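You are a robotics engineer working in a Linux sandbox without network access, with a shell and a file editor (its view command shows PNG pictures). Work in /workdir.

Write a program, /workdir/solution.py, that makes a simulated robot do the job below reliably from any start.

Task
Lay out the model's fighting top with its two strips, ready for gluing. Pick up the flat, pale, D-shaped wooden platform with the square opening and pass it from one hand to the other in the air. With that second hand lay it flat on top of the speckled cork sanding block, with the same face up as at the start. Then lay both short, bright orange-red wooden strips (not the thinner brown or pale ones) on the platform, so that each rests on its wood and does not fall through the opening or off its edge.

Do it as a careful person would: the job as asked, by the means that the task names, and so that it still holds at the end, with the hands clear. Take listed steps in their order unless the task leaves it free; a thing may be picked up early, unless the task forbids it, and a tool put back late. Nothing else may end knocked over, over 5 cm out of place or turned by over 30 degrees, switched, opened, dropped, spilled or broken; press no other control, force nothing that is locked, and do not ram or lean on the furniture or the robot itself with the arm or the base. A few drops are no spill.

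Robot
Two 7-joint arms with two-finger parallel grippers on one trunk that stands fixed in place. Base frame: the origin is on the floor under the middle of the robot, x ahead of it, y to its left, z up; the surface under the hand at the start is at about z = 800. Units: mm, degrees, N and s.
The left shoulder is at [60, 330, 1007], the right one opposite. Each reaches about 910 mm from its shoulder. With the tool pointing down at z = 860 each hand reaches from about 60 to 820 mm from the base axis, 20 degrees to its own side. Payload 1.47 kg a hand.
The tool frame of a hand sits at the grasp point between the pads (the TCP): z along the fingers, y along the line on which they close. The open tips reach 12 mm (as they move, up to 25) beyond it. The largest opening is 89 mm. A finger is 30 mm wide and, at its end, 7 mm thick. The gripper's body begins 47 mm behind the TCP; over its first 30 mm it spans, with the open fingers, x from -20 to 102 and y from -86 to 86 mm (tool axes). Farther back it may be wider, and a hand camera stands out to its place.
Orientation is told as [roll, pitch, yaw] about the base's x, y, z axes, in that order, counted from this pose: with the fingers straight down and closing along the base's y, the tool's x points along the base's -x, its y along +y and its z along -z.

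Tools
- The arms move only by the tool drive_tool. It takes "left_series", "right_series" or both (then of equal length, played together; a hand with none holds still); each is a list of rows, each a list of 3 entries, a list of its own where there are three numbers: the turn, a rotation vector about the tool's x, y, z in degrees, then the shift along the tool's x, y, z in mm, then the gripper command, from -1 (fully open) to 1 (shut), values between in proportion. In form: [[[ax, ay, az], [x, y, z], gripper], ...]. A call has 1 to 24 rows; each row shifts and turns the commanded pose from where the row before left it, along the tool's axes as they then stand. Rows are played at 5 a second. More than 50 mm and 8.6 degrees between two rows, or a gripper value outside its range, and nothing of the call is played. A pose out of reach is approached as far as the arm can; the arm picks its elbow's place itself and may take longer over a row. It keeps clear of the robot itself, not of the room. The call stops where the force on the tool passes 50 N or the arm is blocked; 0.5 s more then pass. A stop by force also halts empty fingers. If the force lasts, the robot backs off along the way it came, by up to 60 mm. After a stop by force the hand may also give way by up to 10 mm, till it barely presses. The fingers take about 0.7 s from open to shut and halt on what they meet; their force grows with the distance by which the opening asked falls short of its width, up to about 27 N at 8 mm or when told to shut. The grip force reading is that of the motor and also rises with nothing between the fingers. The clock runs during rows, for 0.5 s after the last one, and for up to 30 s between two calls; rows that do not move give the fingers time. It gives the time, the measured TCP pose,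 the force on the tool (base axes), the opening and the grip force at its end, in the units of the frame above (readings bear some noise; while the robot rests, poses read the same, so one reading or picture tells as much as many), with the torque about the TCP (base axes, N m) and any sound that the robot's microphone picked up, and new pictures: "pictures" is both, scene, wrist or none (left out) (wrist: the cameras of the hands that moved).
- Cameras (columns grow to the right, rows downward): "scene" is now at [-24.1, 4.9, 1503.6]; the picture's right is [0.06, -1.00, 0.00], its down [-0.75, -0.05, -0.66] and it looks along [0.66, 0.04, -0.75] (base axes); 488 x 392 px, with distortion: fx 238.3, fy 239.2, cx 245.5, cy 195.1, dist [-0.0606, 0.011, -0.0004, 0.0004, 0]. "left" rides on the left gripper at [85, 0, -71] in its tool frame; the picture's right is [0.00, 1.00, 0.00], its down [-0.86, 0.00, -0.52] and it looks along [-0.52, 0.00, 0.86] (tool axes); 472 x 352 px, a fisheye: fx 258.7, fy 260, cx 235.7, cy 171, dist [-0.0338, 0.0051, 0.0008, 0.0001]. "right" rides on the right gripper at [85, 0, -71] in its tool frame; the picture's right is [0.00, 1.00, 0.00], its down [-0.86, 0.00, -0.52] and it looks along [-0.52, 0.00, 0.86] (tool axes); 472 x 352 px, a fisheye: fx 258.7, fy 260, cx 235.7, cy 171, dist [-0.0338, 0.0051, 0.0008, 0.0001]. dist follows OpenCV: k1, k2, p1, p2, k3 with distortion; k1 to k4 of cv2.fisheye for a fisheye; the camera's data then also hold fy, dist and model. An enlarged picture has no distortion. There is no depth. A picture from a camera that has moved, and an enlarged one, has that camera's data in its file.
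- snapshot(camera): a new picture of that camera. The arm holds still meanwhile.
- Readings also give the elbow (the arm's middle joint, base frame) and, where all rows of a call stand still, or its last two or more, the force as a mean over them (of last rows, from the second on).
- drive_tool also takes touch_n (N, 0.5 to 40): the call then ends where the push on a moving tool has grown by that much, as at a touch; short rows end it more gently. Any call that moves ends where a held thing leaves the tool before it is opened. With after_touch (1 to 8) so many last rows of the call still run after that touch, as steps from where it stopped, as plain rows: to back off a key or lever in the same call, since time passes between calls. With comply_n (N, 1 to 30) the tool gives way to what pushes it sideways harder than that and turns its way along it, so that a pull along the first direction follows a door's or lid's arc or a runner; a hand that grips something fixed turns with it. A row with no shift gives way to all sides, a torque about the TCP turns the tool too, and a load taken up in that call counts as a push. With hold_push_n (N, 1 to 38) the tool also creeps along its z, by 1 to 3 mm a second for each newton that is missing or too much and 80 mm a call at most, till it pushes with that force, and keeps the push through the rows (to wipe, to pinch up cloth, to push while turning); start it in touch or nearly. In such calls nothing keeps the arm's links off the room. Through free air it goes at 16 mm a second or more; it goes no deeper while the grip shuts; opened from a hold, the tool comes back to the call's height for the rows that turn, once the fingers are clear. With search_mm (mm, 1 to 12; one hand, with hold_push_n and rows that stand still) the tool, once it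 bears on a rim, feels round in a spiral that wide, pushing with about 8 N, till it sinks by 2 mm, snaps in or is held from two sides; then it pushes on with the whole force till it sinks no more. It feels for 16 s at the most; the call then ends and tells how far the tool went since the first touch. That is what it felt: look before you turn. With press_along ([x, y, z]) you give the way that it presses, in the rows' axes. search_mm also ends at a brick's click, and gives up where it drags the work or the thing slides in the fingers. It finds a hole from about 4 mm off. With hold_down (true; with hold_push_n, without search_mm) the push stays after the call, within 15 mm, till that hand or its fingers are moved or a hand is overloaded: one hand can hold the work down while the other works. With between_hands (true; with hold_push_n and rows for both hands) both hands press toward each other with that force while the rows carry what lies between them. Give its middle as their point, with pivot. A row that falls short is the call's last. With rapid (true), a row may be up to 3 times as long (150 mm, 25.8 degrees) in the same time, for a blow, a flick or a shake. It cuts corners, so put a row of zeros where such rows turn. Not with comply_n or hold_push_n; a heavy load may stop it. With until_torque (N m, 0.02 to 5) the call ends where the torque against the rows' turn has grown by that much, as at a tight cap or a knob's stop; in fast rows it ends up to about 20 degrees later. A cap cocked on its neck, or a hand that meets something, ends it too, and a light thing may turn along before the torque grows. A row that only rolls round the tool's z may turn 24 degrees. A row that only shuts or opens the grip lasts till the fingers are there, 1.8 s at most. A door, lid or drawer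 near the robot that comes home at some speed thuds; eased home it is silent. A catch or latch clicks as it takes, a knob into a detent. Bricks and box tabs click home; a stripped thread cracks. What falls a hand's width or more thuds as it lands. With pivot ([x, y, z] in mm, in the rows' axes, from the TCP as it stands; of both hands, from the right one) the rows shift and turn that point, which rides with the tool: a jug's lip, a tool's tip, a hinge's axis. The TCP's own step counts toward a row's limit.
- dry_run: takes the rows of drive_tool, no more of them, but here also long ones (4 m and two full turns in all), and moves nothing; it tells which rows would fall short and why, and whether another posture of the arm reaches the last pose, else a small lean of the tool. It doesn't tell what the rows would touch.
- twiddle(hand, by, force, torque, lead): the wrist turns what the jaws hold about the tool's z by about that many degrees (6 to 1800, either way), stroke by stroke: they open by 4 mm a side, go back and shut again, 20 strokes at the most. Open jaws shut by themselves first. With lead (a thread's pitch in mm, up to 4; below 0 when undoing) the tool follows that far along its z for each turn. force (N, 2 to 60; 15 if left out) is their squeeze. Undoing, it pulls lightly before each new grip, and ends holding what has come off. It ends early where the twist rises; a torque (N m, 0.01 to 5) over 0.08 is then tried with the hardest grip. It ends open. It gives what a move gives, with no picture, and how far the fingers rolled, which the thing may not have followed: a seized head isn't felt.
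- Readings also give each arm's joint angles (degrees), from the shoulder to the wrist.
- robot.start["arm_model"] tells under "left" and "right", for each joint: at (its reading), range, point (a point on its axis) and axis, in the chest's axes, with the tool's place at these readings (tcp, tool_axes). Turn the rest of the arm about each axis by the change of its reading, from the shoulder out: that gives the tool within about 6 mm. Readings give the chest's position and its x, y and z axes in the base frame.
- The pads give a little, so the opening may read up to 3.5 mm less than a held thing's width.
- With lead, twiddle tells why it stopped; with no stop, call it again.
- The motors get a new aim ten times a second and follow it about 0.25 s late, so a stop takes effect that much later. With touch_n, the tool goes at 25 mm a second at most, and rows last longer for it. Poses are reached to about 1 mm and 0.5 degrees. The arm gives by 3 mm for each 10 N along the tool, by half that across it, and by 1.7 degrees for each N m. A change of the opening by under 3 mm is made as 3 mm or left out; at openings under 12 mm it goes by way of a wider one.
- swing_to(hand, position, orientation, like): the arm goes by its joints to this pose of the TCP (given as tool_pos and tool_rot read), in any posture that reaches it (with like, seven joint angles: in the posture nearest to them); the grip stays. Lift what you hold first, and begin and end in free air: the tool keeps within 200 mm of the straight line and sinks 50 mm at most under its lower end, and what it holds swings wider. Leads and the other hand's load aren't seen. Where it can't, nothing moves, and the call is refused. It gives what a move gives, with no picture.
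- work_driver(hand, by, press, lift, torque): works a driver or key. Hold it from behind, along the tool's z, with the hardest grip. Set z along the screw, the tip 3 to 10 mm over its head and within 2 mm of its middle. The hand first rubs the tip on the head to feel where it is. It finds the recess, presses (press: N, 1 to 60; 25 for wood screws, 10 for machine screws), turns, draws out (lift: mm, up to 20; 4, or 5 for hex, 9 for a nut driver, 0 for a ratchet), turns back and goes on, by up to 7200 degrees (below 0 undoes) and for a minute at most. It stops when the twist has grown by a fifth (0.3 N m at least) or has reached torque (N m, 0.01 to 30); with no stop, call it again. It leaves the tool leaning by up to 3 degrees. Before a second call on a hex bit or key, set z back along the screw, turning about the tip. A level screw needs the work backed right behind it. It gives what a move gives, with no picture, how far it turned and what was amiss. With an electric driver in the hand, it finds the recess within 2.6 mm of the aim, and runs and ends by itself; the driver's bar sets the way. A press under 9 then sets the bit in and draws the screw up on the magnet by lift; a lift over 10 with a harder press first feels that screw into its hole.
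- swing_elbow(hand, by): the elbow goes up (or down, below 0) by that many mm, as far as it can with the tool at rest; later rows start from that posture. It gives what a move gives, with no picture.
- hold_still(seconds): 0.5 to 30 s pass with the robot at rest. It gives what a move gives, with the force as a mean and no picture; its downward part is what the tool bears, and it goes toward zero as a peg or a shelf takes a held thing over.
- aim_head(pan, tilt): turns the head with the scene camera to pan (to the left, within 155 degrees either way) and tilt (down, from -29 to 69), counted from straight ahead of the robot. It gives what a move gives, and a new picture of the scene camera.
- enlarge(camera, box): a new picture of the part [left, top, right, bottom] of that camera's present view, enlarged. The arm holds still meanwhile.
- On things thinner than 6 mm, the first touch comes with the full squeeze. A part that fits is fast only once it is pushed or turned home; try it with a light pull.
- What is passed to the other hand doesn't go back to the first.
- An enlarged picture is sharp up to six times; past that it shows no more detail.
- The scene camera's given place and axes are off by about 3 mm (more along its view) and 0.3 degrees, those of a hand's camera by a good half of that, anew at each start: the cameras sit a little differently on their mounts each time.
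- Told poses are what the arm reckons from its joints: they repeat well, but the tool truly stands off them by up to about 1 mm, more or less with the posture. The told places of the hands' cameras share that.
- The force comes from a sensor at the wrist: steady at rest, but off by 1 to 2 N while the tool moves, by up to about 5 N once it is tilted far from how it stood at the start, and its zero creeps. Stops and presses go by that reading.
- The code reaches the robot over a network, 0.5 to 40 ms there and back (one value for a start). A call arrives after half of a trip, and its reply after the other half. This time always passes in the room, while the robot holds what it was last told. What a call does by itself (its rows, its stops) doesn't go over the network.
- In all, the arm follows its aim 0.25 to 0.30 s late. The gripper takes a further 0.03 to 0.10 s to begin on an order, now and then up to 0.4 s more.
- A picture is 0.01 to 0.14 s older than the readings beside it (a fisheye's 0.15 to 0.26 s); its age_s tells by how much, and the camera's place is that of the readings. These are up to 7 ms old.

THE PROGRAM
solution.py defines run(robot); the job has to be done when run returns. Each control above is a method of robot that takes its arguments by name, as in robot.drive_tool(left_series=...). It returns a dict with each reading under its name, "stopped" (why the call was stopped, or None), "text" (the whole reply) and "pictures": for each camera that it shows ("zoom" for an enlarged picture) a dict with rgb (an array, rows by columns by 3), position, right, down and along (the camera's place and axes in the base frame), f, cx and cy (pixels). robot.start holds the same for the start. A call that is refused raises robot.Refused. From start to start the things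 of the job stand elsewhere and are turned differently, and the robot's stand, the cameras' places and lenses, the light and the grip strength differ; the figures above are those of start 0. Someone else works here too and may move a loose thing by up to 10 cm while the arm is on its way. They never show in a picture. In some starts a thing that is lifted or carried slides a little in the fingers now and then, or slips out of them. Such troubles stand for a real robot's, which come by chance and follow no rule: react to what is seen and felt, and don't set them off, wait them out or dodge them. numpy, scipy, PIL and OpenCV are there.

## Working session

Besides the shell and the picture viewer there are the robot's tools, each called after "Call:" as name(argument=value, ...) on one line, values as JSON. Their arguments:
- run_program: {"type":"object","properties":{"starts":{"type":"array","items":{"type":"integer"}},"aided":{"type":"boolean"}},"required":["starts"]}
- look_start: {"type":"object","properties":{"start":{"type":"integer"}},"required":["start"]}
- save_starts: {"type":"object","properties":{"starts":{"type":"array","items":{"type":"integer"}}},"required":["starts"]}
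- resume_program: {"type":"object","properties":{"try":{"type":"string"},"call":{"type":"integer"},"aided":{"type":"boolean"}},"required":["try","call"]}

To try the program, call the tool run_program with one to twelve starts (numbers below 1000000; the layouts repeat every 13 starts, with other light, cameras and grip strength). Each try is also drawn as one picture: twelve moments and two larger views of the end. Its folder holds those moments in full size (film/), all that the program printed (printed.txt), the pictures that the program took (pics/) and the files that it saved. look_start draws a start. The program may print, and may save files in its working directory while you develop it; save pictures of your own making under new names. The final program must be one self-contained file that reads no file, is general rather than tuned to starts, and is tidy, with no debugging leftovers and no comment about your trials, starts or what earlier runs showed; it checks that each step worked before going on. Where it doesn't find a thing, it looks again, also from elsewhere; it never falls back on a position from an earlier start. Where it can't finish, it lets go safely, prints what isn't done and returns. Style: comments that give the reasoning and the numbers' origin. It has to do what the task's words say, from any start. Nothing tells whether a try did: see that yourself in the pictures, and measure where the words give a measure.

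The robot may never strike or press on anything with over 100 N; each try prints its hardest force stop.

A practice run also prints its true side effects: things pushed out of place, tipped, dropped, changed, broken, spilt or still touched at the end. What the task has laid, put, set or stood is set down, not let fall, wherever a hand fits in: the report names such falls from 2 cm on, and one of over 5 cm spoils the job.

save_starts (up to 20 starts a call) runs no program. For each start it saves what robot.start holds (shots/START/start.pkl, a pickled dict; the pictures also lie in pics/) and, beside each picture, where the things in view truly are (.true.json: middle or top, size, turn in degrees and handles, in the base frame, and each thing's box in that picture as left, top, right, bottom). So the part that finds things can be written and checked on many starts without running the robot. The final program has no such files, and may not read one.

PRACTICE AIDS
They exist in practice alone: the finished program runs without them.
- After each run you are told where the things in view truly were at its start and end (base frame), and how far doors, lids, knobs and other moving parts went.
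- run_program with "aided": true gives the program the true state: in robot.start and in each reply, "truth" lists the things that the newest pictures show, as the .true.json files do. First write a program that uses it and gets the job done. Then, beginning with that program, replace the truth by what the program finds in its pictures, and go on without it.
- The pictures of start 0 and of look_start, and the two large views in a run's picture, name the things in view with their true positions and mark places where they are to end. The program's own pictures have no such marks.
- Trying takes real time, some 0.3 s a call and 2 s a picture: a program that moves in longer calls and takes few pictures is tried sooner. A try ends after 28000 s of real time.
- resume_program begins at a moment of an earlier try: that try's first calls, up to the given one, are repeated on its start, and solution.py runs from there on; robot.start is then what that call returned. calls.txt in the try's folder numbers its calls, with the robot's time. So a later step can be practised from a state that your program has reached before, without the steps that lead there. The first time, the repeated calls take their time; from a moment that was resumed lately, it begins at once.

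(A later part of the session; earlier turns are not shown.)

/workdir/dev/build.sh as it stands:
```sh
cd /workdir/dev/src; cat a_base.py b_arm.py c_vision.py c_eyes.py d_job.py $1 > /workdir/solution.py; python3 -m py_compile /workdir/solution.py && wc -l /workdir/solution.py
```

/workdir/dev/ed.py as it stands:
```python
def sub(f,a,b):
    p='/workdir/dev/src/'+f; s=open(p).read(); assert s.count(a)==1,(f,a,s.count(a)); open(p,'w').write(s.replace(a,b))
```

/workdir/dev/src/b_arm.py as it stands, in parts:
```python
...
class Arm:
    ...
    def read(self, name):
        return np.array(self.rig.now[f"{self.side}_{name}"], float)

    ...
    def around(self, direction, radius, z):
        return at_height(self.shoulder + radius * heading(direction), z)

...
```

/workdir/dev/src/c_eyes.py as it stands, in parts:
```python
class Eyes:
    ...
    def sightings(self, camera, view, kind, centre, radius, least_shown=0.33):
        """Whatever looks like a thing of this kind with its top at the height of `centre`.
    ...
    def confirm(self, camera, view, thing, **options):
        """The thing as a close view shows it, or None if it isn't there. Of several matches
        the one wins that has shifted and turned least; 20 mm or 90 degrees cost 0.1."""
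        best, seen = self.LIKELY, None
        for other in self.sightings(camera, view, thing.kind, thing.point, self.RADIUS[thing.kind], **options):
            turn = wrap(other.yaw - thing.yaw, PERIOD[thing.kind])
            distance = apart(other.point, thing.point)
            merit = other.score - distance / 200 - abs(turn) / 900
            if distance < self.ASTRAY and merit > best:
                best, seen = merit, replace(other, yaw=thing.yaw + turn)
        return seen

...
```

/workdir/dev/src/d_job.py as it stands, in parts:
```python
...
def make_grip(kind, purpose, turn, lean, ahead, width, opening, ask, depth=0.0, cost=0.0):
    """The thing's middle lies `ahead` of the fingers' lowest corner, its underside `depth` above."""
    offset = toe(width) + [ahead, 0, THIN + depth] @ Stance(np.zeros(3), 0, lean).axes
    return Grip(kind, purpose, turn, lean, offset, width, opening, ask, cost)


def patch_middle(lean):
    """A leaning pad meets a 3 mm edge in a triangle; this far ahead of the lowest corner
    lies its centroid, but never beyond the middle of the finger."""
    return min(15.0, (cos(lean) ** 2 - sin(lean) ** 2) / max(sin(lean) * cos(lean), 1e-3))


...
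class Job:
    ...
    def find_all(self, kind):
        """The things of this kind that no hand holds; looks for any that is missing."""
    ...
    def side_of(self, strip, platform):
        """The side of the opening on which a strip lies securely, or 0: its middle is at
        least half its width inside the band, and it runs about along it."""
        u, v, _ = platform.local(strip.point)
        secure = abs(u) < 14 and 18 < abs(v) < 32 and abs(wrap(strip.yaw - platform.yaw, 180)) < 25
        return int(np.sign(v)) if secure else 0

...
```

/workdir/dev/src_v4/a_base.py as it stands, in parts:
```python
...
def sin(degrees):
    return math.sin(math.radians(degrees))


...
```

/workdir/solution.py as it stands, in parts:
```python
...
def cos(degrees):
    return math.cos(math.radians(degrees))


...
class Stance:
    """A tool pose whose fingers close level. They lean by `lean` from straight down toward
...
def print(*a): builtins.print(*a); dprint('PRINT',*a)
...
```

```bash
cd /workdir; for s in 103 100 106; do echo == $s; n=$(grep -n "PRINT Trying again: the .* missed" runs/047_start$s/debug.txt | head -1 | cut -d: -f1); sed -n "$((n-24)),$((n+1))p" runs/047_start$s/debug.txt | cut -c1-210 | grep -v DRY; sed -n "$((n+1)),$((n+120))p" runs/047_start$s/debug.txt | grep -E "SIGHT.*strip|PRINT|TRUE before" | head -7 | cut -c1-200; done
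```

```text
== 103
>> reach_for ('strip', array([721.5, 497.3, 804.5]), 73.7) 
>> approach 
100 t169 r 7 p [307.1 259.7 989.5] r [  -0.   60. -121.] q [ 64  16  14 124  43 -27 -34] ez 1273 w 88.8 F [-0.2  0.3  0.9] 
101 t172 SWING right p [ 389.5 -557.4 1090.1] q [-23 -31  -8 132  -6  59   4] ez 1283 None
103 t178 l 24 p [593.4 468.  974. ] r [   0.   20. -165.] q [-52   3  37 119  -3  37   2] ez 1297 w 88.8 F [0.  0.  0.7] 
104 t180 l 11 p [688.6 493.7 894.8] r [  -0.   10. -106.] q [-27  37  21  80 -24  62  74] ez 1211 w 88.8 F [0.2 0.2 0.2] 
105 t183 l 4 p [723.5 502.1 883.5] r [   0.   10. -106.] q [-23  45  19  67 -25  65  73] ez 1176 w 88.8 F [ 0.1  0.2 -0.1] 
<< approach ('left', ('carry', 0, 10))
>> measure left ('strip', array([721.5, 497.3, 804.5]), 73.7)
106 snapshot {'camera': 'left'}
107 enlarge {'camera': 'left', 'box': [144, 98, 323, 259]}
   SIGHT left strip 65 [716.7 499.8 804.5] 75.2 s1.00 err [ 0.7 -0.2 -2. ] 0.2 tilt 0
108 t185 l 5 p [718.6 504.7 858.7] r [  -0.   10. -105.] q [-24  46  18  70 -25  62  74] ez 1173 w 20.0 F [0.  0.4 0.3] 
   TRUE before lower [('notc', array([642., 447., 805.]), -113.0)]
>> lower Stance(point=array([718. , 504.6, 829. ]), yaw=75.21339260519191, lean=10)
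109 t187 l 7 p [717.5 504.2 834.6] r [  -0.   10. -105.] q [-23  47  17  72 -25  59  75] ez 1166 w 20.0 F [0.3 0.  0.7] 
110 t188 l 10 p [717.2 505.  830.2] r [  -0.   10. -105.] q [-23  48  17  72 -25  59  75] ez 1166 w 20.0 F [0.  0.1 1.3] TOUCH
111 t189 l 2 p [717.2 504.9 830.3] r [  -0.   10. -105.] q [-23  48  17  72 -25  59  75] ez 1166 w 20.0 F [0.2 0.1 0.7] 
<< lower 1.2885947215647775
   TRUE after lower [('notc', array([642., 447., 805.]), -113.0)]
112 t190 l 3 p [718.  504.5 830.7] r [   0.   10. -105.] q [-23  47  17  72 -25  58  76] ez 1167 w 20.0 F [0.4 0.5 2.7] 
>> take left ('carry', 0, 10) ('strip', array([716.7, 499.8, 804.5]), 75.2)
113 t191 l 1 p [717.5 504.9 829.4] r [   0.   10. -105.] q [-23  47  17  72 -25  58  76] ez 1167 w 0.0 F [-0.9  0.2  1.3] 
114 t192 l 1 p [718.3 504.3 830.4] r [   0.   10. -105.] q [-23  47  17  72 -25  58  76] ez 1166 w 20.0 F [0.  0.2 2.8] 
PRINT Trying again: the left hand missed the strip.
>> back_off
   SIGHT right strip 65 [243.2 367.6 804.5] 145.6 s1.00 err [-2.8 -0.4  1. ] -0.4 tilt 0
   TRUE before lower [('figh', array([371., 407., 832.]), 59.0), ('notc', array([246., 368., 802.]), -34.0)]
   TRUE before lower [('figh', array([371., 407., 832.]), 59.0), ('sand', array([374., 408., 815.]), -120.0), ('notc', array([349., 423., 860.]), -121.0)]
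   SIGHT right strip 65 [348.5 426.3 836. ] 59.5 s1.00 err [-1.5  3.3 -0.5] 0.5 tilt 0
PRINT Trying again: the strip isn't where it was.
   SIGHT scene strip 230 [646.9 444.6 804.5] 66.0 s1.00 err [ 4.9 -2.4 -2. ] -1.0 tilt 0
   SIGHT scene strip 65 [646.7 443.8 804.5] 65.9 s1.00 err [ 4.7 -3.2 -2. ] -1.1 tilt 0
== 100
>> approach 
108 t122 SWING left p [ -33.9  719.2 1089.8] q [-94 -31  -6 131  -5  59   4] ez 1284 None
110 t128 l 24 p [596.6 452.6 970.7] r [  -0.   20. -167.] q [-50   3  38 120  -3  37   2] ez 1297 w 88.8 F [-0.2  0.1 -0.1] 
111 t130 l 6 p [692.3 474.8 895.1] r [   0.   33. -157.] q [-32  24  19 111 -41  16  43] ez 1254 w 88.8 F [-0.3 -0.2  0.6] 
112 t135 l 6 p [783.5 495.1 885.6] r [   0.   33. -157.] q [-27  41  18  85 -39  25  37] ez 1194 w 88.8 F [-0.5 -0.2  0.6] 
<< approach ('left', ('carry', 180, 33))
>> measure left ('strip', array([784.9, 495.9, 804.5]), -157.3)
113 snapshot {'camera': 'left'}
114 enlarge {'camera': 'left', 'box': [150, 133, 320, 301]}
   SIGHT left strip 65 [786.  494.8 804.5] -157.5 s1.00 err [-0.  -0.2 -2. ] 0.5 tilt 0
115 t137 l 5 p [784.4 493.8 861.1] r [   0.   33. -158.] q [-26  43  17  86 -40  22  38] ez 1183 w 19.6 F [-0.2 -0.2  0.6] 
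   TRUE before lower [('notc', array([709., 477., 805.]), -159.0)]
>> lower Stance(point=array([784.2, 494.1, 830.9]), yaw=22.466235848538133, lean=33)
116 t139 l 7 p [783.8 494.2 836.2] r [   0.   33. -158.] q [-25  46  15  85 -41  20  39] ez 1173 w 19.6 F [-0.4 -0.2  0.6] 
117 t140 l 10 p [783.8 494.3 833.8] r [  -0.   33. -158.] q [-25  46  15  85 -41  20  39] ez 1173 w 19.6 F [-0.4 -0.2  1.1] TOUCH
118 t141 l 2 p [783.8 494.2 833.8] r [  -0.   33. -158.] q [-25  46  15  85 -41  20  39] ez 1173 w 19.6 F [-0.6 -0.2  0.7] 
119 t142 l 8 p [783.9 494.3 833.8] r [   0.   33. -157.] q [-25  46  15  85 -41  20  40] ez 1173 w 19.6 F [-0.3 -0.1  1.1] TOUCH
120 t143 l 2 p [783.9 494.3 833.8] r [   0.   33. -157.] q [-25  46  15  85 -41  20  40] ez 1173 w 19.6 F [-0.5 -0.3  0.9] 
<< lower 2.9196740138555697
   TRUE after lower [('notc', array([709., 477., 805.]), -159.0)]
121 t144 l 3 p [784.2 494.1 833.8] r [   0.   33. -158.] q [-24  46  14  85 -41  19  40] ez 1173 w 19.6 F [-1.  -0.2  2.7] 
>> take left ('carry', 180, 33) ('strip', array([786. , 494.8, 804.5]), -157.5)
122 t145 l 1 p [783.9 494.  833.2] r [   0.   33. -158.] q [-24  46  14  86 -41  19  40] ez 1173 w 0.0 F [-0.6  0.1  1.7] 
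123 t146 l 1 p [783.8 493.7 833.8] r [   0.   33. -158.] q [-24  46  14  86 -41  19  40] ez 1173 w 19.6 F [ 0.1 -1.3  2.3] 
PRINT Trying again: the left hand missed the strip.
>> back_off
   SIGHT left strip 65 [120.7 466.7 804.5] 171.5 s1.00 err [-2.3 -0.3  1. ] 0.5 tilt 0
   TRUE before lower [('notc', array([123., 467., 802.]), 171.0)]
   TRUE before lower [('figh', array([374., 302., 832.]), -89.0), ('sand', array([374., 304., 815.]), 90.0), ('notc', array([397., 301., 860.]), 92.0)]
   SIGHT left strip 65 [397.3 301.2 836. ] 92.4 s1.00 err [ 0.3  1.2 -0.5] 0.4 tilt 0
PRINT Trying again: the strip isn't where it was.
   SIGHT scene strip 230 [707.8 478.3 804.5] -158.2 s1.00 err [-1.2  1.3 -2. ] 0.8 tilt 0
   SIGHT scene strip 65 [707.6 478.2 804.5] -158.3 s1.00 err [-1.4  1.2 -2. ] 0.7 tilt 0
== 106
>> lay_strip ('platform', array([ 570.9, -107.5,  833. ]), np.float64(170.8)) -1
>> reach_for ('strip', array([ 742.9, -196.7,  804.5]), 174.7) 
>> approach 
132 t200 r 5 p [ 515. -153.  990.] r [  0.  10. 171.] q [-67 -31  78 117  31  63   8] ez 1261 w 88.8 F [-0.1  0.  -0.2] 
133 t202 SWING right p [ 252.4 -680.  1089.7] q [-71 -31   8 132   5  59  -4] ez 1284 None
135 t208 r 24 p [ 698.3 -206.4  896.3] r [  0.  10. 175.] q [-16  37  37  86 -30  55  34] ez 1213 w 88.8 F [-0.1 -0.2 -0.2] 
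136 t211 r 5 p [ 747.8 -198.   883.9] r [  0.  10. 175.] q [ -9  48  34  69 -32  61  32] ez 1167 w 88.8 F [-0.1  0.   0. ] 
<< approach ('right', ('carry', 180, 10))
>> measure right ('strip', array([ 742.9, -196.7,  804.5]), 174.7)
137 snapshot {'camera': 'right'}
138 enlarge {'camera': 'right', 'box': [146, 95, 324, 261]}
   SIGHT right strip 65 [ 746.4 -198.8  804.5] 174.6 s1.00 err [ 1.4 -1.8 -2. ] 0.6 tilt 0
139 t213 r 5 p [ 751.5 -198.4  858.6] r [ -0.  10. 175.] q [ -8  50  32  69 -32  58  32] ez 1158 w 20.0 F [ 0.1 -0.3 -0.1] 
   TRUE before lower [('notc', array([ 797., -182.,  805.]), -4.0)]
>> lower Stance(point=array([ 751.4, -199.3,  829. ]), yaw=354.6035253167278, lean=10)
140 t215 r 7 p [ 751.1 -199.7  835.6] r [ -0.  10. 175.] q [ -9  52  33  70 -35  56  33] ez 1150 w 20.0 F [ 0.2 -0.1 -0.1] 
141 t217 r 11 p [ 751.5 -199.7  830.3] r [  0.  10. 175.] q [ -9  53  33  70 -35  56  34] ez 1148 w 20.0 F [ 0.  -0.2  0.2] TOUCH
142 t218 r 2 p [ 751.6 -199.6  830.3] r [ -0.  10. 175.] q [ -9  53  33  70 -35  56  34] ez 1148 w 20.0 F [ 0.1 -0.2  0. ] 
<< lower 1.2885947215647775
   TRUE after lower [('notc', array([ 822., -175.,  805.]), -4.0)]
143 t219 r 3 p [ 751.7 -199.6  830.3] r [  0.  10. 175.] q [ -9  53  33  70 -35  56  34] ez 1148 w 20.0 F [ 0.3 -0.1  1.9] 
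>> take right ('carry', 180, 10) ('strip', array([ 746.4, -198.8,  804.5]), 174.6)
144 t220 r 1 p [ 751.4 -199.6  829.5] r [  0.  10. 174.] q [ -9  53  33  70 -35  56  34] ez 1148 w 0.0 F [-0.1 -0.1  0.9] 
145 t221 r 1 p [ 751.5 -199.3  830.4] r [ -0.  10. 174.] q [ -9  53  33  70 -35  56  34] ez 1148 w 19.6 F [0.  1.2 1.7] 
PRINT Trying again: the right hand missed the strip.
>> back_off
PRINT Trying again: the strip isn't where it was.
   SIGHT scene strip 230 [ 819.5 -173.5  804.5] 176.4 s1.00 err [-2.5  1.5 -2. ] 0.4 tilt 0
   SIGHT scene strip 230 [ 587.1 -135.6  804.5] 170.7 s1.00 err [ 24.1  -5.6 -32. ] -0.3 tilt 0
   SIGHT scene strip 65 [ 819.6 -174.   804.5] 176.1 s1.00 err [-2.4  1.  -2. ] 0.1 tilt 0
   SIGHT right strip 65 [ 823.2 -176.2  804.5] 176.0 s1.00 err [ 1.2 -1.2 -2. ] -0.0 tilt 0
   TRUE before lower [('notc', array([ 822., -175.,  805.]), -4.0)]
   TRUE before lower [('figh', array([ 569., -105.,  832.]), 171.0), ('sand', array([ 570., -103.,  815.]), -10.0), ('notc', array([573., -84., 860.]), -10.0), ('notc', array([ 563., -130.,  835.]), 1
```

```bash
cd /workdir; sh dev/build.sh; awk 'length>110{print FILENAME":"FNR": "length": "$0}' solution.py; grep -n -i -E "debug|trial|start [0-9]|earlier|truth|open\(|pickle|todo|imwrite|run [0-9]" solution.py; python -m pyflakes solution.py 2>&1 | head; grep -n "print(" solution.py
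```

```text
1362 /workdir/solution.py
solution.py:323: 112:             arc = [Stance(self.around(way, 400, start.point[2]), way, 20) for way in ((first + last) / 2, last)]
solution.py:728: 111:         for other in self.sightings(camera, view, thing.kind, thing.point, self.RADIUS[thing.kind], **options):
solution.py:906: 113:     [make_grip("platform", "carry", turn, lean, patch_middle(lean) - 5 * cos(turn), 73.7, 84, 69, cost=lean / 30)
solution.py:1260: 112:             strip = max(self.find_all("strip"), key=lambda one: (not self.side_of(one, platform), one.point[2]))
python3.13: No module named pyflakes
1328:                print(f"Trying again: {trouble}.")
1351:                print(f"While clearing the hands: {trouble}.")
1358:        print("Done: the platform lies on the block with both strips on it.")
1360:        print(f"Not done: {job.due}; {reason}.")
```

```bash
cd /workdir; cp -r dev/src dev/src_v5pre; PYTHONPATH=dev:$PYTHONPATH python - <<'E'
from ed import sub
sub('dev/src/b_arm.py','''            arc = [Stance(self.around(way, 400, start.point[2]), way, 20) for way in ((first + last) / 2, last)]
''','''            arc = [Stance(self.around(way, 400, start.point[2]), way, 20)
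                   for way in ((first + last) / 2, last)]
''')
sub('dev/src/c_eyes.py','''        best, seen = self.LIKELY, None
        for other in self.sightings(camera, view, thing.kind, thing.point, self.RADIUS[thing.kind], **options):
''','''        best, seen, radius = self.LIKELY, None, self.RADIUS[thing.kind]
        for other in self.sightings(camera, view, thing.kind, thing.point, radius, **options):
''')
sub('dev/src/d_job.py','''    [make_grip("platform", "carry", turn, lean, patch_middle(lean) - 5 * cos(turn), 73.7, 84, 69, cost=lean / 30)
''','''    [make_grip("platform", "carry", turn, lean, patch_middle(lean) - 5 * cos(turn), 73.7, 84, 69,
               cost=lean / 30)
''')
sub('dev/src/d_job.py','''            strip = max(self.find_all("strip"), key=lambda one: (not self.side_of(one, platform), one.point[2]))
''','''            strip = max(self.find_all("strip"),
                        key=lambda one: (not self.side_of(one, platform), one.point[2]))
''')
E
sh dev/build.sh; awk 'length>110' solution.py | wc -l; cp solution.py dev/final_v5.py; cp -r dev/src dev/src_v5
python - <<'E'
import ast,builtins
t=ast.parse(open('/workdir/solution.py').read())
defs={n.name for n in ast.walk(t) if isinstance(n,(ast.FunctionDef,ast.ClassDef))}
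used={n.id for n in ast.walk(t) if isinstance(n,ast.Name) and isinstance(n.ctx,ast.Load)}|{n.attr for n in ast.walk(t) if isinstance(n,ast.Attribute)}
print('unused defs',defs-used-{'__init__','run'})
st={n.id for n in ast.walk(t) if isinstance(n,ast.Name) and isinstance(n.ctx,ast.Store)}
print('unused names',st-used)
E
md5sum solution.py
```

```text
1362 /workdir/solution.py
4
unused defs set()
unused names {'_'}
36ccf1a7aa68528508e85ef0f506d86e  solution.pyTraceback (most recent call last):
  File "<stdin>", line 2, in <module>
  File "/workdir/dev/ed.py", line 2, in sub
    p='/workdir/dev/src/'+f; s=open(p).read(); assert s.count(a)==1,(f,a,s.count(a)); open(p,'w').write(s.replace(a,b))
                               ~~~~^^^
FileNotFoundError: [Errno 2] No such file or directory: '/workdir/dev/src/dev/src/b_arm.py'
```

Call:
run_program(starts=[112,113,114,115,116,117,118,119,120,121,122,123])

```text
start 112: the program ran to its end; ended at 206 s after 137 calls; force stops 0; side effects: none; picture: runs/048_start112/film.png
truly, at the start (base frame, mm): fighting top middle [781.0, 97.0, 805.0], turned -86.0 degrees; sanding block middle [445.0, -91.0, 815.0], turned -99.0 degrees; notched trestletree middle [774.0, -227.0, 805.0], turned -168.0 degrees; notched trestletree middle [485.0, 188.0, 802.0], turned 74.0 degrees; pin vice middle [721.0, 191.0, 810.0], turned -22.0 degrees; glue tube cap middle [736.0, 221.0, 810.0], turned -141.0 degrees; glue tube middle [748.0, 206.0, 807.0], turned -141.0 degrees; marker cap middle [755.0, 276.0, 807.0], turned 156.0 degrees; steel rule middle [761.0, 270.0, 803.0], turned 151.0 degrees; walnut batten middle [741.0, 37.0, 804.0], turned -129.0 degrees; nail file middle [782.0, 149.0, 805.0], turned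 -12.0 degrees; black bottle cap middle [789.0, 175.0, 807.0], turned -90.0 degrees; paper scrap middle [795.0, 198.0, 804.0], its own corners [[770.0, 210.0, 803.0], [774.0, 163.0, 803.0], [834.0, 188.0, 804.0], [815.0, 219.0, 806.0]], 100% lying open; cotton rag middle [740.0, -398.0, 801.0], its own corners [[664.0, -344.0, 801.0], [665.0, -346.0, 803.0], [815.0, -348.0, 802.0], [814.0, -347.0, 801.0]], 52% lying open; lime strip middle [806.0, 232.0, 804.0], turned 151.0 degrees; flat marker middle [807.0, 253.0, 807.0], turned 156.0 degrees
truly, at the end (base frame, mm): fighting top middle [445.0, -91.0, 832.0], turned -98.0 degrees; sanding block middle [445.0, -91.0, 815.0], turned -99.0 degrees; notched trestletree middle [423.0, -89.0, 835.0], turned -100.0 degrees; notched trestletree middle [468.0, -96.0, 835.0], turned 82.0 degrees
truly, parts that move: drill switch turns from -12 (shut) to 12 (open) degrees: -12 at the start, -12 to -12 on the way, -12 at the end; drill chuck turns from 0 (shut) to 360 (open) degrees: 0 at the start, 0 to 0 on the way, 0 at the end; drill quill slides from 0 (shut) to 30 (open) mm: -0 at the start, -0 to -0 on the way, -0 at the end; drill feed lever turns from 0 (shut) to 60 (open) degrees: -0 at the start, -0 to -0 on the way, -0 at the end
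Done: the platform lies on the block with both strips on it.

start 113: the program ran to its end; ended at 219 s after 172 calls; force stops 0; side effects: none; picture: runs/048_start113/film.png
truly, at the start (base frame, mm): fighting top middle [483.0, 621.0, 805.0], turned -41.0 degrees; sanding block middle [374.0, 303.0, 815.0], turned 90.0 degrees; notched trestletree middle [786.0, 495.0, 805.0], turned -158.0 degrees; notched trestletree middle [123.0, 467.0, 802.0], turned 171.0 degrees; walnut batten middle [497.0, 550.0, 804.0], turned -84.0 degrees; pin vice middle [375.0, 645.0, 810.0], turned 23.0 degrees; nail file middle [447.0, 658.0, 805.0], turned 33.0 degrees; glue tube cap middle [365.0, 677.0, 810.0], turned -96.0 degrees; glue tube middle [384.0, 675.0, 807.0], turned -96.0 degrees; black bottle cap middle [434.0, 682.0, 807.0], turned -45.0 degrees; empty zip bag middle [577.0, 549.0, 804.0], its own corners [[508.0, 587.0, 804.0], [565.0, 465.0, 804.0], [649.0, 505.0, 804.0], [592.0, 626.0, 804.0]], 100% lying open; paper scrap middle [422.0, 703.0, 804.0], its own corners [[396.0, 693.0, 803.0], [432.0, 662.0, 803.0], [457.0, 722.0, 804.0], [421.0, 731.0, 806.0]], 100% lying open; marker cap middle [339.0, 730.0, 807.0], turned -159.0 degrees; lime strip middle [406.0, 734.0, 804.0], turned -164.0 degrees; steel rule middle [347.0, 729.0, 803.0], turned -164.0 degrees; narrow lime strip middle [430.0, 735.0, 804.0], turned -164.0 degrees
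truly, at the end (base frame, mm): fighting top middle [374.0, 305.0, 832.0], turned -90.0 degrees; sanding block middle [374.0, 303.0, 815.0], turned 90.0 degrees; notched trestletree middle [397.0, 303.0, 835.0], turned 90.0 degrees; notched trestletree middle [351.0, 301.0, 835.0], turned 90.0 degrees
truly, parts that move: vice knob turns from 0 (shut) to 2160 (open) degrees: 0 at the start, 0 to 0 on the way, 0 at the end; vice jaw slides from 0 (shut) to 18 (open) mm: 0 at the start, 0 to 0 on the way, 0 at the end; drill switch turns from -12 (shut) to 12 (open) degrees: -12 at the start, -12 to -12 on the way, -12 at the end; drill quill slides from 0 (shut) to 30 (open) mm: -0 at the start, -0 to -0 on the way, -0 at the end; drill chuck turns from 0 (shut) to 360 (open) degrees: 0 at the start, 0 to 0 on the way, 0 at the end; sanding disc turns from 0 (shut) to 360 (open) degrees: 0 at the start, 0 to 0 on the way, 0 at the end; sander switch turns from -12 (shut) to 12 (open) degrees: -12 at the start, -12 to -12 on the way, -12 at the end
Done: the platform lies on the block with both strips on it.

start 114: the program ran to its end; ended at 197 s after 136 calls; force stops 0; side effects: none; picture: runs/048_start114/film.png
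truly, at the start (base frame, mm): fighting top middle [781.0, 97.0, 805.0], turned -86.0 degrees; sanding block middle [451.0, 42.0, 815.0], turned -167.0 degrees; notched trestletree middle [705.0, -178.0, 805.0], turned -155.0 degrees; notched trestletree middle [471.0, 366.0, 802.0], turned 180.0 degrees; pin vice middle [721.0, 191.0, 810.0], turned -22.0 degrees
truly, at the end (base frame, mm): fighting top middle [454.0, 41.0, 832.0], turned -166.0 degrees; sanding block middle [451.0, 42.0, 815.0], turned -167.0 degrees; notched trestletree middle [459.0, 17.0, 835.0], turned -167.0 degrees; notched trestletree middle [446.0, 63.0, 835.0], turned -166.0 degrees
truly, parts that move: drill switch turns from -12 (shut) to 12 (open) degrees: -12 at the start, -12 to -12 on the way, -12 at the end; drill quill slides from 0 (shut) to 30 (open) mm: -0 at the start, -0 to -0 on the way, -0 at the end; drill chuck turns from 0 (shut) to 360 (open) degrees: 0 at the start, 0 to 0 on the way, 0 at the end; drill feed lever turns from 0 (shut) to 60 (open) degrees: -0 at the start, -0 to -0 on the way, -0 at the end
Done: the platform lies on the block with both strips on it.

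start 115: the program ran to its end; ended at 203 s after 134 calls; force stops 0; side effects: none; picture: runs/048_start115/film.png
truly, at the start (base frame, mm): fighting top middle [731.0, 147.0, 805.0], turned -86.0 degrees; sanding block middle [453.0, 105.0, 815.0], turned -26.0 degrees; notched trestletree middle [743.0, -107.0, 805.0], turned -173.0 degrees; notched trestletree middle [442.0, 9.0, 802.0], turned -49.0 degrees
truly, at the end (base frame, mm): fighting top middle [453.0, 104.0, 832.0], turned 154.0 degrees; sanding block middle [453.0, 105.0, 815.0], turned -26.0 degrees; notched trestletree middle [462.0, 125.0, 835.0], turned 152.0 degrees; notched trestletree middle [444.0, 83.0, 835.0], turned -26.0 degrees; fore yard middle [635.0, -640.0, 804.0], turned -89.0 degrees
truly, parts that move: vice knob turns from 0 (shut) to 2160 (open) degrees: 0 at the start, 0 to 0 on the way, 0 at the end; drill switch turns from -12 (shut) to 12 (open) degrees: -12 at the start, -12 to -12 on the way, -12 at the end; drill chuck turns from 0 (shut) to 360 (open) degrees: 0 at the start, 0 to 0 on the way, 0 at the end; drill quill slides from 0 (shut) to 30 (open) mm: -0 at the start, -0 to -0 on the way, -0 at the end
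Done: the platform lies on the block with both strips on it.

start 116: the program ran to its end; ended at 280 s after 186 calls; force stops 0; side effects: none; picture: runs/048_start116/film.png
truly, at the start (base frame, mm): fighting top middle [389.0, 573.0, 805.0], turned -135.0 degrees; sanding block middle [374.0, 408.0, 815.0], turned -120.0 degrees; notched trestletree middle [716.0, 500.0, 805.0], turned -105.0 degrees; notched trestletree middle [246.0, 368.0, 802.0], turned -34.0 degrees; walnut batten middle [462.0, 586.0, 804.0], turned -84.0 degrees; empty zip bag middle [541.0, 585.0, 804.0], its own corners [[473.0, 622.0, 804.0], [530.0, 500.0, 804.0], [614.0, 540.0, 804.0], [556.0, 662.0, 804.0]], 100% lying open; pin vice middle [340.0, 680.0, 810.0], turned 23.0 degrees; nail file middle [412.0, 693.0, 805.0], turned 33.0 degrees; glue tube middle [348.0, 710.0, 807.0], turned -96.0 degrees; glue tube cap middle [329.0, 712.0, 810.0], turned -96.0 degrees; black bottle cap middle [399.0, 717.0, 807.0], turned -45.0 degrees; paper scrap middle [387.0, 738.0, 804.0], its own corners [[361.0, 729.0, 803.0], [397.0, 698.0, 803.0], [422.0, 758.0, 804.0], [386.0, 766.0, 806.0]], 100% lying open; cutting mat middle [555.0, 697.0, 801.0], turned -45.0 degrees; cotton rag middle [769.0, 277.0, 801.0], its own corners [[677.0, 262.0, 801.0], [679.0, 261.0, 803.0], [787.0, 366.0, 802.0], [785.0, 366.0, 801.0]], 52% lying open; lime strip middle [370.0, 769.0, 804.0], turned -164.0 degrees; narrow lime strip middle [395.0, 770.0, 804.0], turned -164.0 degrees
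truly, at the end (base frame, mm): fighting top middle [371.0, 411.0, 832.0], turned 104.0 degrees; sanding block middle [373.0, 409.0, 815.0], turned -120.0 degrees; notched trestletree middle [348.0, 408.0, 835.0], turned -75.0 degrees; notched trestletree middle [394.0, 419.0, 835.0], turned -76.0 degrees; pin vice middle [340.0, 680.0, 810.0], turned 23.0 degrees
truly, parts that move: drill switch turns from -12 (shut) to 12 (open) degrees: -12 at the start, -12 to -12 on the way, -12 at the end; drill chuck turns from 0 (shut) to 360 (open) degrees: 0 at the start, 0 to 0 on the way, 0 at the end; drill quill slides from 0 (shut) to 30 (open) mm: -0 at the start, -0 to -0 on the way, -0 at the end; drill feed lever turns from 0 (shut) to 60 (open) degrees: -0 at the start, -0 to -0 on the way, -0 at the end
Trying again: the left hand didn't arrive (out of reach).
Done: the platform lies on the block with both strips on it.

start 117: the program ran to its end; ended at 251 s after 167 calls; force stops 0; side effects: none; picture: runs/048_start117/film.png
truly, at the start (base frame, mm): fighting top middle [822.0, 140.0, 805.0], turned 86.0 degrees; sanding block middle [507.0, 55.0, 815.0], turned 39.0 degrees; notched trestletree middle [732.0, -151.0, 805.0], turned -131.0 degrees; notched trestletree middle [413.0, 328.0, 802.0], turned 162.0 degrees; pin vice middle [721.0, 241.0, 810.0], turned -22.0 degrees; glue tube middle [748.0, 256.0, 807.0], turned -141.0 degrees; cotton rag middle [740.0, -348.0, 801.0], its own corners [[664.0, -294.0, 801.0], [665.0, -295.0, 803.0], [815.0, -298.0, 802.0], [814.0, -296.0, 801.0]], 52% lying open; marker cap middle [755.0, 327.0, 807.0], turned 156.0 degrees; steel rule middle [761.0, 320.0, 803.0],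 turned 151.0 degrees; empty zip bag middle [796.0, 30.0, 804.0], its own corners [[774.0, 106.0, 804.0], [729.0, -21.0, 804.0], [816.0, -52.0, 804.0], [861.0, 75.0, 804.0]], 100% lying open
truly, at the end (base frame, mm): fighting top middle [505.0, 54.0, 832.0], turned -141.0 degrees; sanding block middle [507.0, 55.0, 815.0], turned 39.0 degrees; notched trestletree middle [519.0, 36.0, 835.0], turned -142.0 degrees; notched trestletree middle [488.0, 72.0, 835.0], turned -140.0 degrees
truly, parts that move: drill switch turns from -12 (shut) to 12 (open) degrees: -12 at the start, -12 to -12 on the way, -12 at the end; drill quill slides from 0 (shut) to 30 (open) mm: -0 at the start, -0 to -0 on the way, -0 at the end; drill chuck turns from 0 (shut) to 360 (open) degrees: 0 at the start, 0 to 0 on the way, 0 at the end; drill feed lever turns from 0 (shut) to 60 (open) degrees: -0 at the start, -0 to -0 on the way, -0 at the end
Done: the platform lies on the block with both strips on it.

start 118: the program ran to its end; ended at 243 s after 149 calls; force stops 0; side effects: none; picture: runs/048_start118/film.png
truly, at the start (base frame, mm): fighting top middle [731.0, 97.0, 805.0], turned -86.0 degrees; sanding block middle [432.0, 45.0, 815.0], turned 147.0 degrees; notched trestletree middle [782.0, -160.0, 805.0], turned 97.0 degrees; notched trestletree middle [550.0, -52.0, 802.0], turned -150.0 degrees; pin vice middle [671.0, 191.0, 810.0], turned -22.0 degrees; glue tube middle [698.0, 206.0, 807.0], turned -141.0 degrees; walnut batten middle [691.0, 37.0, 804.0], turned -129.0 degrees; marker cap middle [705.0, 277.0, 807.0], turned 156.0 degrees; nail file middle [732.0, 149.0, 805.0], turned -12.0 degrees; steel rule middle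 [711.0, 270.0, 803.0], turned 151.0 degrees; black bottle cap middle [739.0, 175.0, 807.0], turned -90.0 degrees; paper scrap middle [745.0, 198.0, 804.0], its own corners [[720.0, 210.0, 803.0], [724.0, 163.0, 803.0], [784.0, 188.0, 804.0], [765.0, 219.0, 806.0]], 100% lying open; lime strip middle [756.0, 232.0, 804.0], turned 151.0 degrees; flat marker middle [757.0, 253.0, 807.0], turned 156.0 degrees; narrow lime strip middle [774.0, 215.0, 804.0], turned 151.0 degrees; empty zip bag middle [746.0, -20.0, 804.0], its own corners [[724.0, 56.0, 804.0], [679.0, -71.0, 804.0], [766.0, -102.0, 804.0], [811.0, 25.0, 804.0]], 100% lying open
truly, at the end (base frame, mm): fighting top middle [430.0, 45.0, 832.0], turned 147.0 degrees; sanding block middle [432.0, 45.0, 815.0], turned 147.0 degrees; notched trestletree middle [442.0, 66.0, 835.0], turned -33.0 degrees; notched trestletree middle [414.0, 26.0, 835.0], turned 147.0 degrees
truly, parts that move: drill switch turns from -12 (shut) to 12 (open) degrees: -12 at the start, -12 to -12 on the way, -12 at the end; drill quill slides from 0 (shut) to 30 (open) mm: -0 at the start, -0 to -0 on the way, -0 at the end; drill chuck turns from 0 (shut) to 360 (open) degrees: 0 at the start, 0 to 0 on the way, 0 at the end; drill feed lever turns from 0 (shut) to 60 (open) degrees: -0 at the start, -0 to -0 on the way, -0 at the end
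Done: the platform lies on the block with both strips on it.

start 119: the program ran to its end; ended at 287 s after 190 calls; force stops 0; side effects: none; picture: runs/048_start119/film.png
truly, at the start (base frame, mm): fighting top middle [831.0, 97.0, 805.0], turned -86.0 degrees; sanding block middle [570.0, -103.0, 815.0], turned -10.0 degrees; notched trestletree middle [745.0, -197.0, 805.0], turned -6.0 degrees; notched trestletree middle [491.0, 46.0, 802.0], turned -115.0 degrees; pin vice middle [771.0, 191.0, 810.0], turned -22.0 degrees
truly, at the end (base frame, mm): fighting top middle [570.0, -101.0, 832.0], turned 170.0 degrees; sanding block middle [570.0, -103.0, 815.0], turned -10.0 degrees; notched trestletree middle [567.0, -124.0, 835.0], turned -9.0 degrees; notched trestletree middle [571.0, -75.0, 835.0], turned 170.0 degrees
truly, parts that move: drill switch turns from -12 (shut) to 12 (open) degrees: -12 at the start, -12 to -12 on the way, -12 at the end; drill quill slides from 0 (shut) to 30 (open) mm: -0 at the start, -0 to -0 on the way, -0 at the end; drill chuck turns from 0 (shut) to 360 (open) degrees: 0 at the start, 0 to 0 on the way, 0 at the end; drill feed lever turns from 0 (shut) to 60 (open) degrees: -0 at the start, -0 to -0 on the way, -0 at the end
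Trying again: the right hand missed the strip.
Trying again: the strip isn't where it was.
Done: the platform lies on the block with both strips on it.

start 120: the program ran to its end; ended at 244 s after 163 calls; force stops 0; side effects: none; picture: runs/048_start120/film.png
truly, at the start (base frame, mm): fighting top middle [781.0, 97.0, 805.0], turned -86.0 degrees; sanding block middle [438.0, -43.0, 815.0], turned -119.0 degrees; notched trestletree middle [775.0, -166.0, 805.0], turned 65.0 degrees; notched trestletree middle [423.0, 227.0, 802.0], turned -100.0 degrees; pin vice middle [721.0, 191.0, 810.0], turned -22.0 degrees; glue tube middle [748.0, 206.0, 807.0], turned -141.0 degrees; marker cap middle [755.0, 276.0, 807.0], turned 156.0 degrees; steel rule middle [761.0, 270.0, 803.0], turned 151.0 degrees; walnut batten middle [741.0, 37.0, 804.0], turned -129.0 degrees; nail file middle [782.0, 149.0, 805.0], turned -12.0 degrees
truly, at the end (base frame, mm): fighting top middle [438.0, -42.0, 832.0], turned -118.0 degrees; sanding block middle [438.0, -43.0, 815.0], turned -118.0 degrees; notched trestletree middle [456.0, -53.0, 835.0], turned 62.0 degrees; notched trestletree middle [417.0, -32.0, 835.0], turned -118.0 degrees
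truly, parts that move: drill switch turns from -12 (shut) to 12 (open) degrees: -12 at the start, -12 to -12 on the way, -12 at the end; drill quill slides from 0 (shut) to 30 (open) mm: -0 at the start, -0 to -0 on the way, -0 at the end; drill chuck turns from 0 (shut) to 360 (open) degrees: 0 at the start, 0 to 0 on the way, 0 at the end; drill feed lever turns from 0 (shut) to 60 (open) degrees: -0 at the start, -0 to -0 on the way, -0 at the end
Trying again: the right hand missed the strip.
Trying again: the strip isn't where it was.
Done: the platform lies on the block with both strips on it.

start 121: the program ran to its end; ended at 337 s after 224 calls; force stops 0; side effects: none; picture: runs/048_start121/film.png
truly, at the start (base frame, mm): fighting top middle [781.0, 97.0, 805.0], turned -86.0 degrees; sanding block middle [452.0, -43.0, 815.0], turned -163.0 degrees; notched trestletree middle [887.0, -166.0, 805.0], turned 91.0 degrees; notched trestletree middle [585.0, 405.0, 802.0], turned -116.0 degrees; pin vice middle [721.0, 191.0, 810.0], turned -22.0 degrees; glue tube middle [748.0, 206.0, 807.0], turned -141.0 degrees; marker cap middle [755.0, 276.0, 807.0], turned 156.0 degrees
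truly, at the end (base frame, mm): fighting top middle [451.0, -43.0, 832.0], turned -162.0 degrees; sanding block middle [452.0, -43.0, 815.0], turned -163.0 degrees; notched trestletree middle [443.0, -20.0, 835.0], turned 17.0 degrees; notched trestletree middle [455.0, -68.0, 835.0], turned -162.0 degrees
truly, parts that move: drill switch turns from -12 (shut) to 12 (open) degrees: -12 at the start, -12 to -12 on the way, -12 at the end; drill chuck turns from 0 (shut) to 360 (open) degrees: 0 at the start, 0 to 0 on the way, 0 at the end; drill quill slides from 0 (shut) to 30 (open) mm: -0 at the start, -0 to -0 on the way, -0 at the end; drill feed lever turns from 0 (shut) to 60 (open) degrees: -0 at the start, -0 to -0 on the way, -0 at the end; serving bobbin slides from 0 (shut) to 130 (open) mm: 0 at the start, 0 to 0 on the way, 0 at the end; serving lay shaft turns from 0 (shut) to 360 (open) degrees: -0 at the start, -0 to -0 on the way, -0 at the end; serving crank turns from 0 (shut) to 360 (open) degrees: -0 at the start, -0 to -0 on the way, -0 at the end
Trying again: the platform isn't where it was.
Trying again: the platform isn't where it was.
Done: the platform lies on the block with both strips on it.

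start 122: the program ran to its end; ended at 212 s after 137 calls; force stops 0; side effects: none; picture: runs/048_start122/film.png
truly, at the start (base frame, mm): fighting top middle [781.0, 97.0, 805.0], turned -86.0 degrees; sanding block middle [464.0, -134.0, 815.0], turned -180.0 degrees; notched trestletree middle [456.0, -28.0, 802.0], turned -78.0 degrees
truly, at the end (base frame, mm): fighting top middle [465.0, -138.0, 832.0], turned 180.0 degrees; sanding block middle [464.0, -134.0, 815.0], turned -180.0 degrees; notched trestletree middle [465.0, -118.0, 835.0], turned -1.0 degrees; notched trestletree middle [462.0, -163.0, 835.0], turned 179.0 degrees
truly, parts that move: serving bobbin slides from 0 (shut) to 130 (open) mm: 0 at the start, 0 to 0 on the way, 0 at the end; serving lay shaft turns from 0 (shut) to 360 (open) degrees: -0 at the start, -0 to -0 on the way, -0 at the end; serving crank turns from 0 (shut) to 360 (open) degrees: -0 at the start, -0 to -0 on the way, -0 at the end; drill switch turns from -12 (shut) to 12 (open) degrees: -12 at the start, -12 to -12 on the way, -12 at the end; drill feed lever turns from 0 (shut) to 60 (open) degrees: -0 at the start, -0 to -0 on the way, -0 at the end; drill quill slides from 0 (shut) to 30 (open) mm: -0 at the start, -0 to -0 on the way, -0 at the end; drill chuck turns from 0 (shut) to 360 (open) degrees: 0 at the start, 0 to 0 on the way, 0 at the end
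Done: the platform lies on the block with both strips on it.

start 123: the program ran to its end; ended at 209 s after 139 calls; force stops 0; side effects: none; picture: runs/048_start123/film.png
truly, at the start (base frame, mm): fighting top middle [731.0, 97.0, 805.0], turned -86.0 degrees; sanding block middle [523.0, -161.0, 815.0], turned 104.0 degrees; notched trestletree middle [710.0, -143.0, 805.0], turned 113.0 degrees; notched trestletree middle [471.0, 221.0, 802.0], turned 79.0 degrees; pin vice middle [671.0, 191.0, 810.0], turned -22.0 degrees; glue tube middle [698.0, 206.0, 807.0], turned -141.0 degrees; marker cap middle [705.0, 276.0, 807.0], turned 156.0 degrees; steel rule middle [711.0, 270.0, 803.0], turned 151.0 degrees; nail file middle [732.0, 149.0, 805.0], turned -12.0 degrees; black bottle cap middle [739.0, 175.0, 807.0], turned -90.0 degrees; paper scrap middle [745.0, 198.0, 804.0], its own corners [[720.0, 210.0, 803.0], [724.0, 163.0, 803.0], [784.0, 188.0, 804.0], [765.0, 219.0, 806.0]], 100% lying open; lime strip middle [756.0, 232.0, 804.0], turned 151.0 degrees; flat marker middle [757.0, 253.0, 807.0], turned 156.0 degrees; narrow lime strip middle [774.0, 215.0, 804.0], turned 151.0 degrees
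truly, at the end (base frame, mm): fighting top middle [523.0, -162.0, 832.0], turned -75.0 degrees; sanding block middle [523.0, -161.0, 815.0], turned 104.0 degrees; notched trestletree middle [500.0, -170.0, 835.0], turned -75.0 degrees; notched trestletree middle [544.0, -159.0, 835.0], turned 104.0 degrees
truly, parts that move: drill switch turns from -12 (shut) to 12 (open) degrees: -12 at the start, -12 to -12 on the way, -12 at the end; drill chuck turns from 0 (shut) to 360 (open) degrees: 0 at the start, 0 to 0 on the way, 0 at the end; drill quill slides from 0 (shut) to 30 (open) mm: -0 at the start, -0 to -0 on the way, -0 at the end
Done: the platform lies on the block with both strips on it.
```

```bash
cd /workdir; cat > dev/end48.py <<'E'
import numpy as np
# platform x,y,yaw ; block x,y,yaw ; strips x,y,yaw
D={112:[(445,-91,-98),(445,-91,-99),(423,-89,-100),(468,-96,82)],113:[(374,305,-90),(374,303,90),(397,303,90),(351,301,90)],
114:[(454,41,-166),(451,42,-167),(459,17,-167),(446,63,-166)],115:[(453,104,154),(453,105,-26),(462,125,152),(444,83,-26)],
116:[(371,411,104),(373,409,-120),(348,408,-75),(394,419,-76)],117:[(505,54,-141),(507,55,39),(519,36,-142),(488,72,-140)],
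118:[(430,45,147),(432,45,147),(442,66,-33),(414,26,147)],119:[(570,-101,170),(570,-103,-10),(567,-124,-9),(571,-75,170)],
120:[(438,-42,-118),(438,-43,-118),(456,-53,62),(417,-32,-118)],121:[(451,-43,-162),(452,-43,-163),(443,-20,17),(455,-68,-162)],
122:[(465,-138,180),(464,-134,-180),(465,-118,-1),(462,-163,179)],123:[(523,-162,-75),(523,-161,104),(500,-170,-75),(544,-159,104)]}
for s,(p,b,*S) in D.items():
    a=np.radians(p[2]); R=np.array([[np.cos(a),np.sin(a)],[-np.sin(a),np.cos(a)]])
    print(s,'platform off block',np.hypot(p[0]-b[0],p[1]-b[1]).round(1),'strips u,v',[tuple((R@(np.array(x[:2])-p[:2])).round(1).tolist()) for x in S])
E
python dev/end48.py; cut -c1-150 runs/048_start121/calls.txt | awk '{print}' | sed -n 1,75p | grep -v dry_run | head -70
```

```text
112 platform off block 0.0 strips u,v [(1.1, -22.1), (1.8, 23.5)]
113 platform off block 2.0 strips u,v [(2.0, 23.0), (4.0, -23.0)]
114 platform off block 3.2 strips u,v [(1.0, 24.5), (2.4, -23.3)]
115 platform off block 1.0 strips u,v [(1.1, -22.8), (-1.1, 22.8)]
116 platform off block 2.8 strips u,v [(2.7, 23.0), (2.2, -24.3)]
117 platform off block 2.2 strips u,v [(0.4, 22.8), (1.9, -24.7)]
118 platform off block 2.0 strips u,v [(1.4, -24.1), (3.1, 24.6)]
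119 platform off block 2.0 strips u,v [(-1.0, 23.2), (3.5, -25.8)]
120 platform off block 1.0 strips u,v [(1.3, 21.1), (1.0, -23.2)]
121 platform off block 1.0 strips u,v [(0.5, -24.3), (3.9, 25.0)]
122 platform off block 4.1 strips u,v [(0.0, -20.0), (3.0, 25.0)]
123 platform off block 1.0 strips u,v [(1.8, -24.3), (2.5, 21.1)]
1 3.9 s swing_to
2 7.5 s swing_to
3 7.5 s snapshot
4 7.6 s enlarge
5 9.9 s enlarge
6 13.9 s enlarge
7 14.6 s enlarge
8 15.3 s enlarge
9 15.3 s enlarge
10 16.2 s enlarge
11 16.9 s enlarge
12 16.9 s enlarge
14 21.1 s drive_tool
15 22.5 s drive_tool
16 22.5 s snapshot
17 22.5 s enlarge
18 24.6 s drive_tool
19 26.6 s swing_to
23 32.0 s drive_tool
24 35.7 s drive_tool
25 41.7 s drive_tool
26 41.7 s snapshot
27 41.7 s enlarge
28 44.9 s drive_tool
29 47.0 s drive_tool
30 49.0 s drive_tool
31 50.0 s drive_tool
32 50.9 s drive_tool
33 51.9 s drive_tool
34 53.1 s drive_tool
35 54.6 s drive_tool
36 56.2 s drive_tool
38 58.7 s drive_tool
39 60.0 s drive_tool
41 65.4 s drive_tool
42 68.2 s drive_tool
43 69.6 s drive_tool
44 69.6 s snapshot
45 69.6 s enlarge
46 71.1 s drive_tool
47 72.5 s drive_tool
48 75.2 s drive_tool
49 76.8 s drive_tool
50 78.0 s drive_tool
51 79.7 s drive_tool
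52 81.3 s drive_tool
53 84.8 s swing_to
55 87.9 s drive_tool
56 89.5 s drive_tool
57 89.5 s snapshot
58 89.5 s enlarge
59 91.1 s drive_tool
60 92.8 s drive_tool
61 95.4 s drive_tool
62 96.3 s drive_tool
63 96.4 s snapshot
64 96.4 s enlarge
65 97.5 s drive_tool
66 98.9 s drive_tool
67 100.5 s drive_tool
68 101.5 s drive_tool
69 101.5 s snapshot
70 101.5 s enlarge
71 105.4 s drive_tool
72 109.9 s swing_to
74 115.3 s drive_tool
75 117.6 s drive_tool
```

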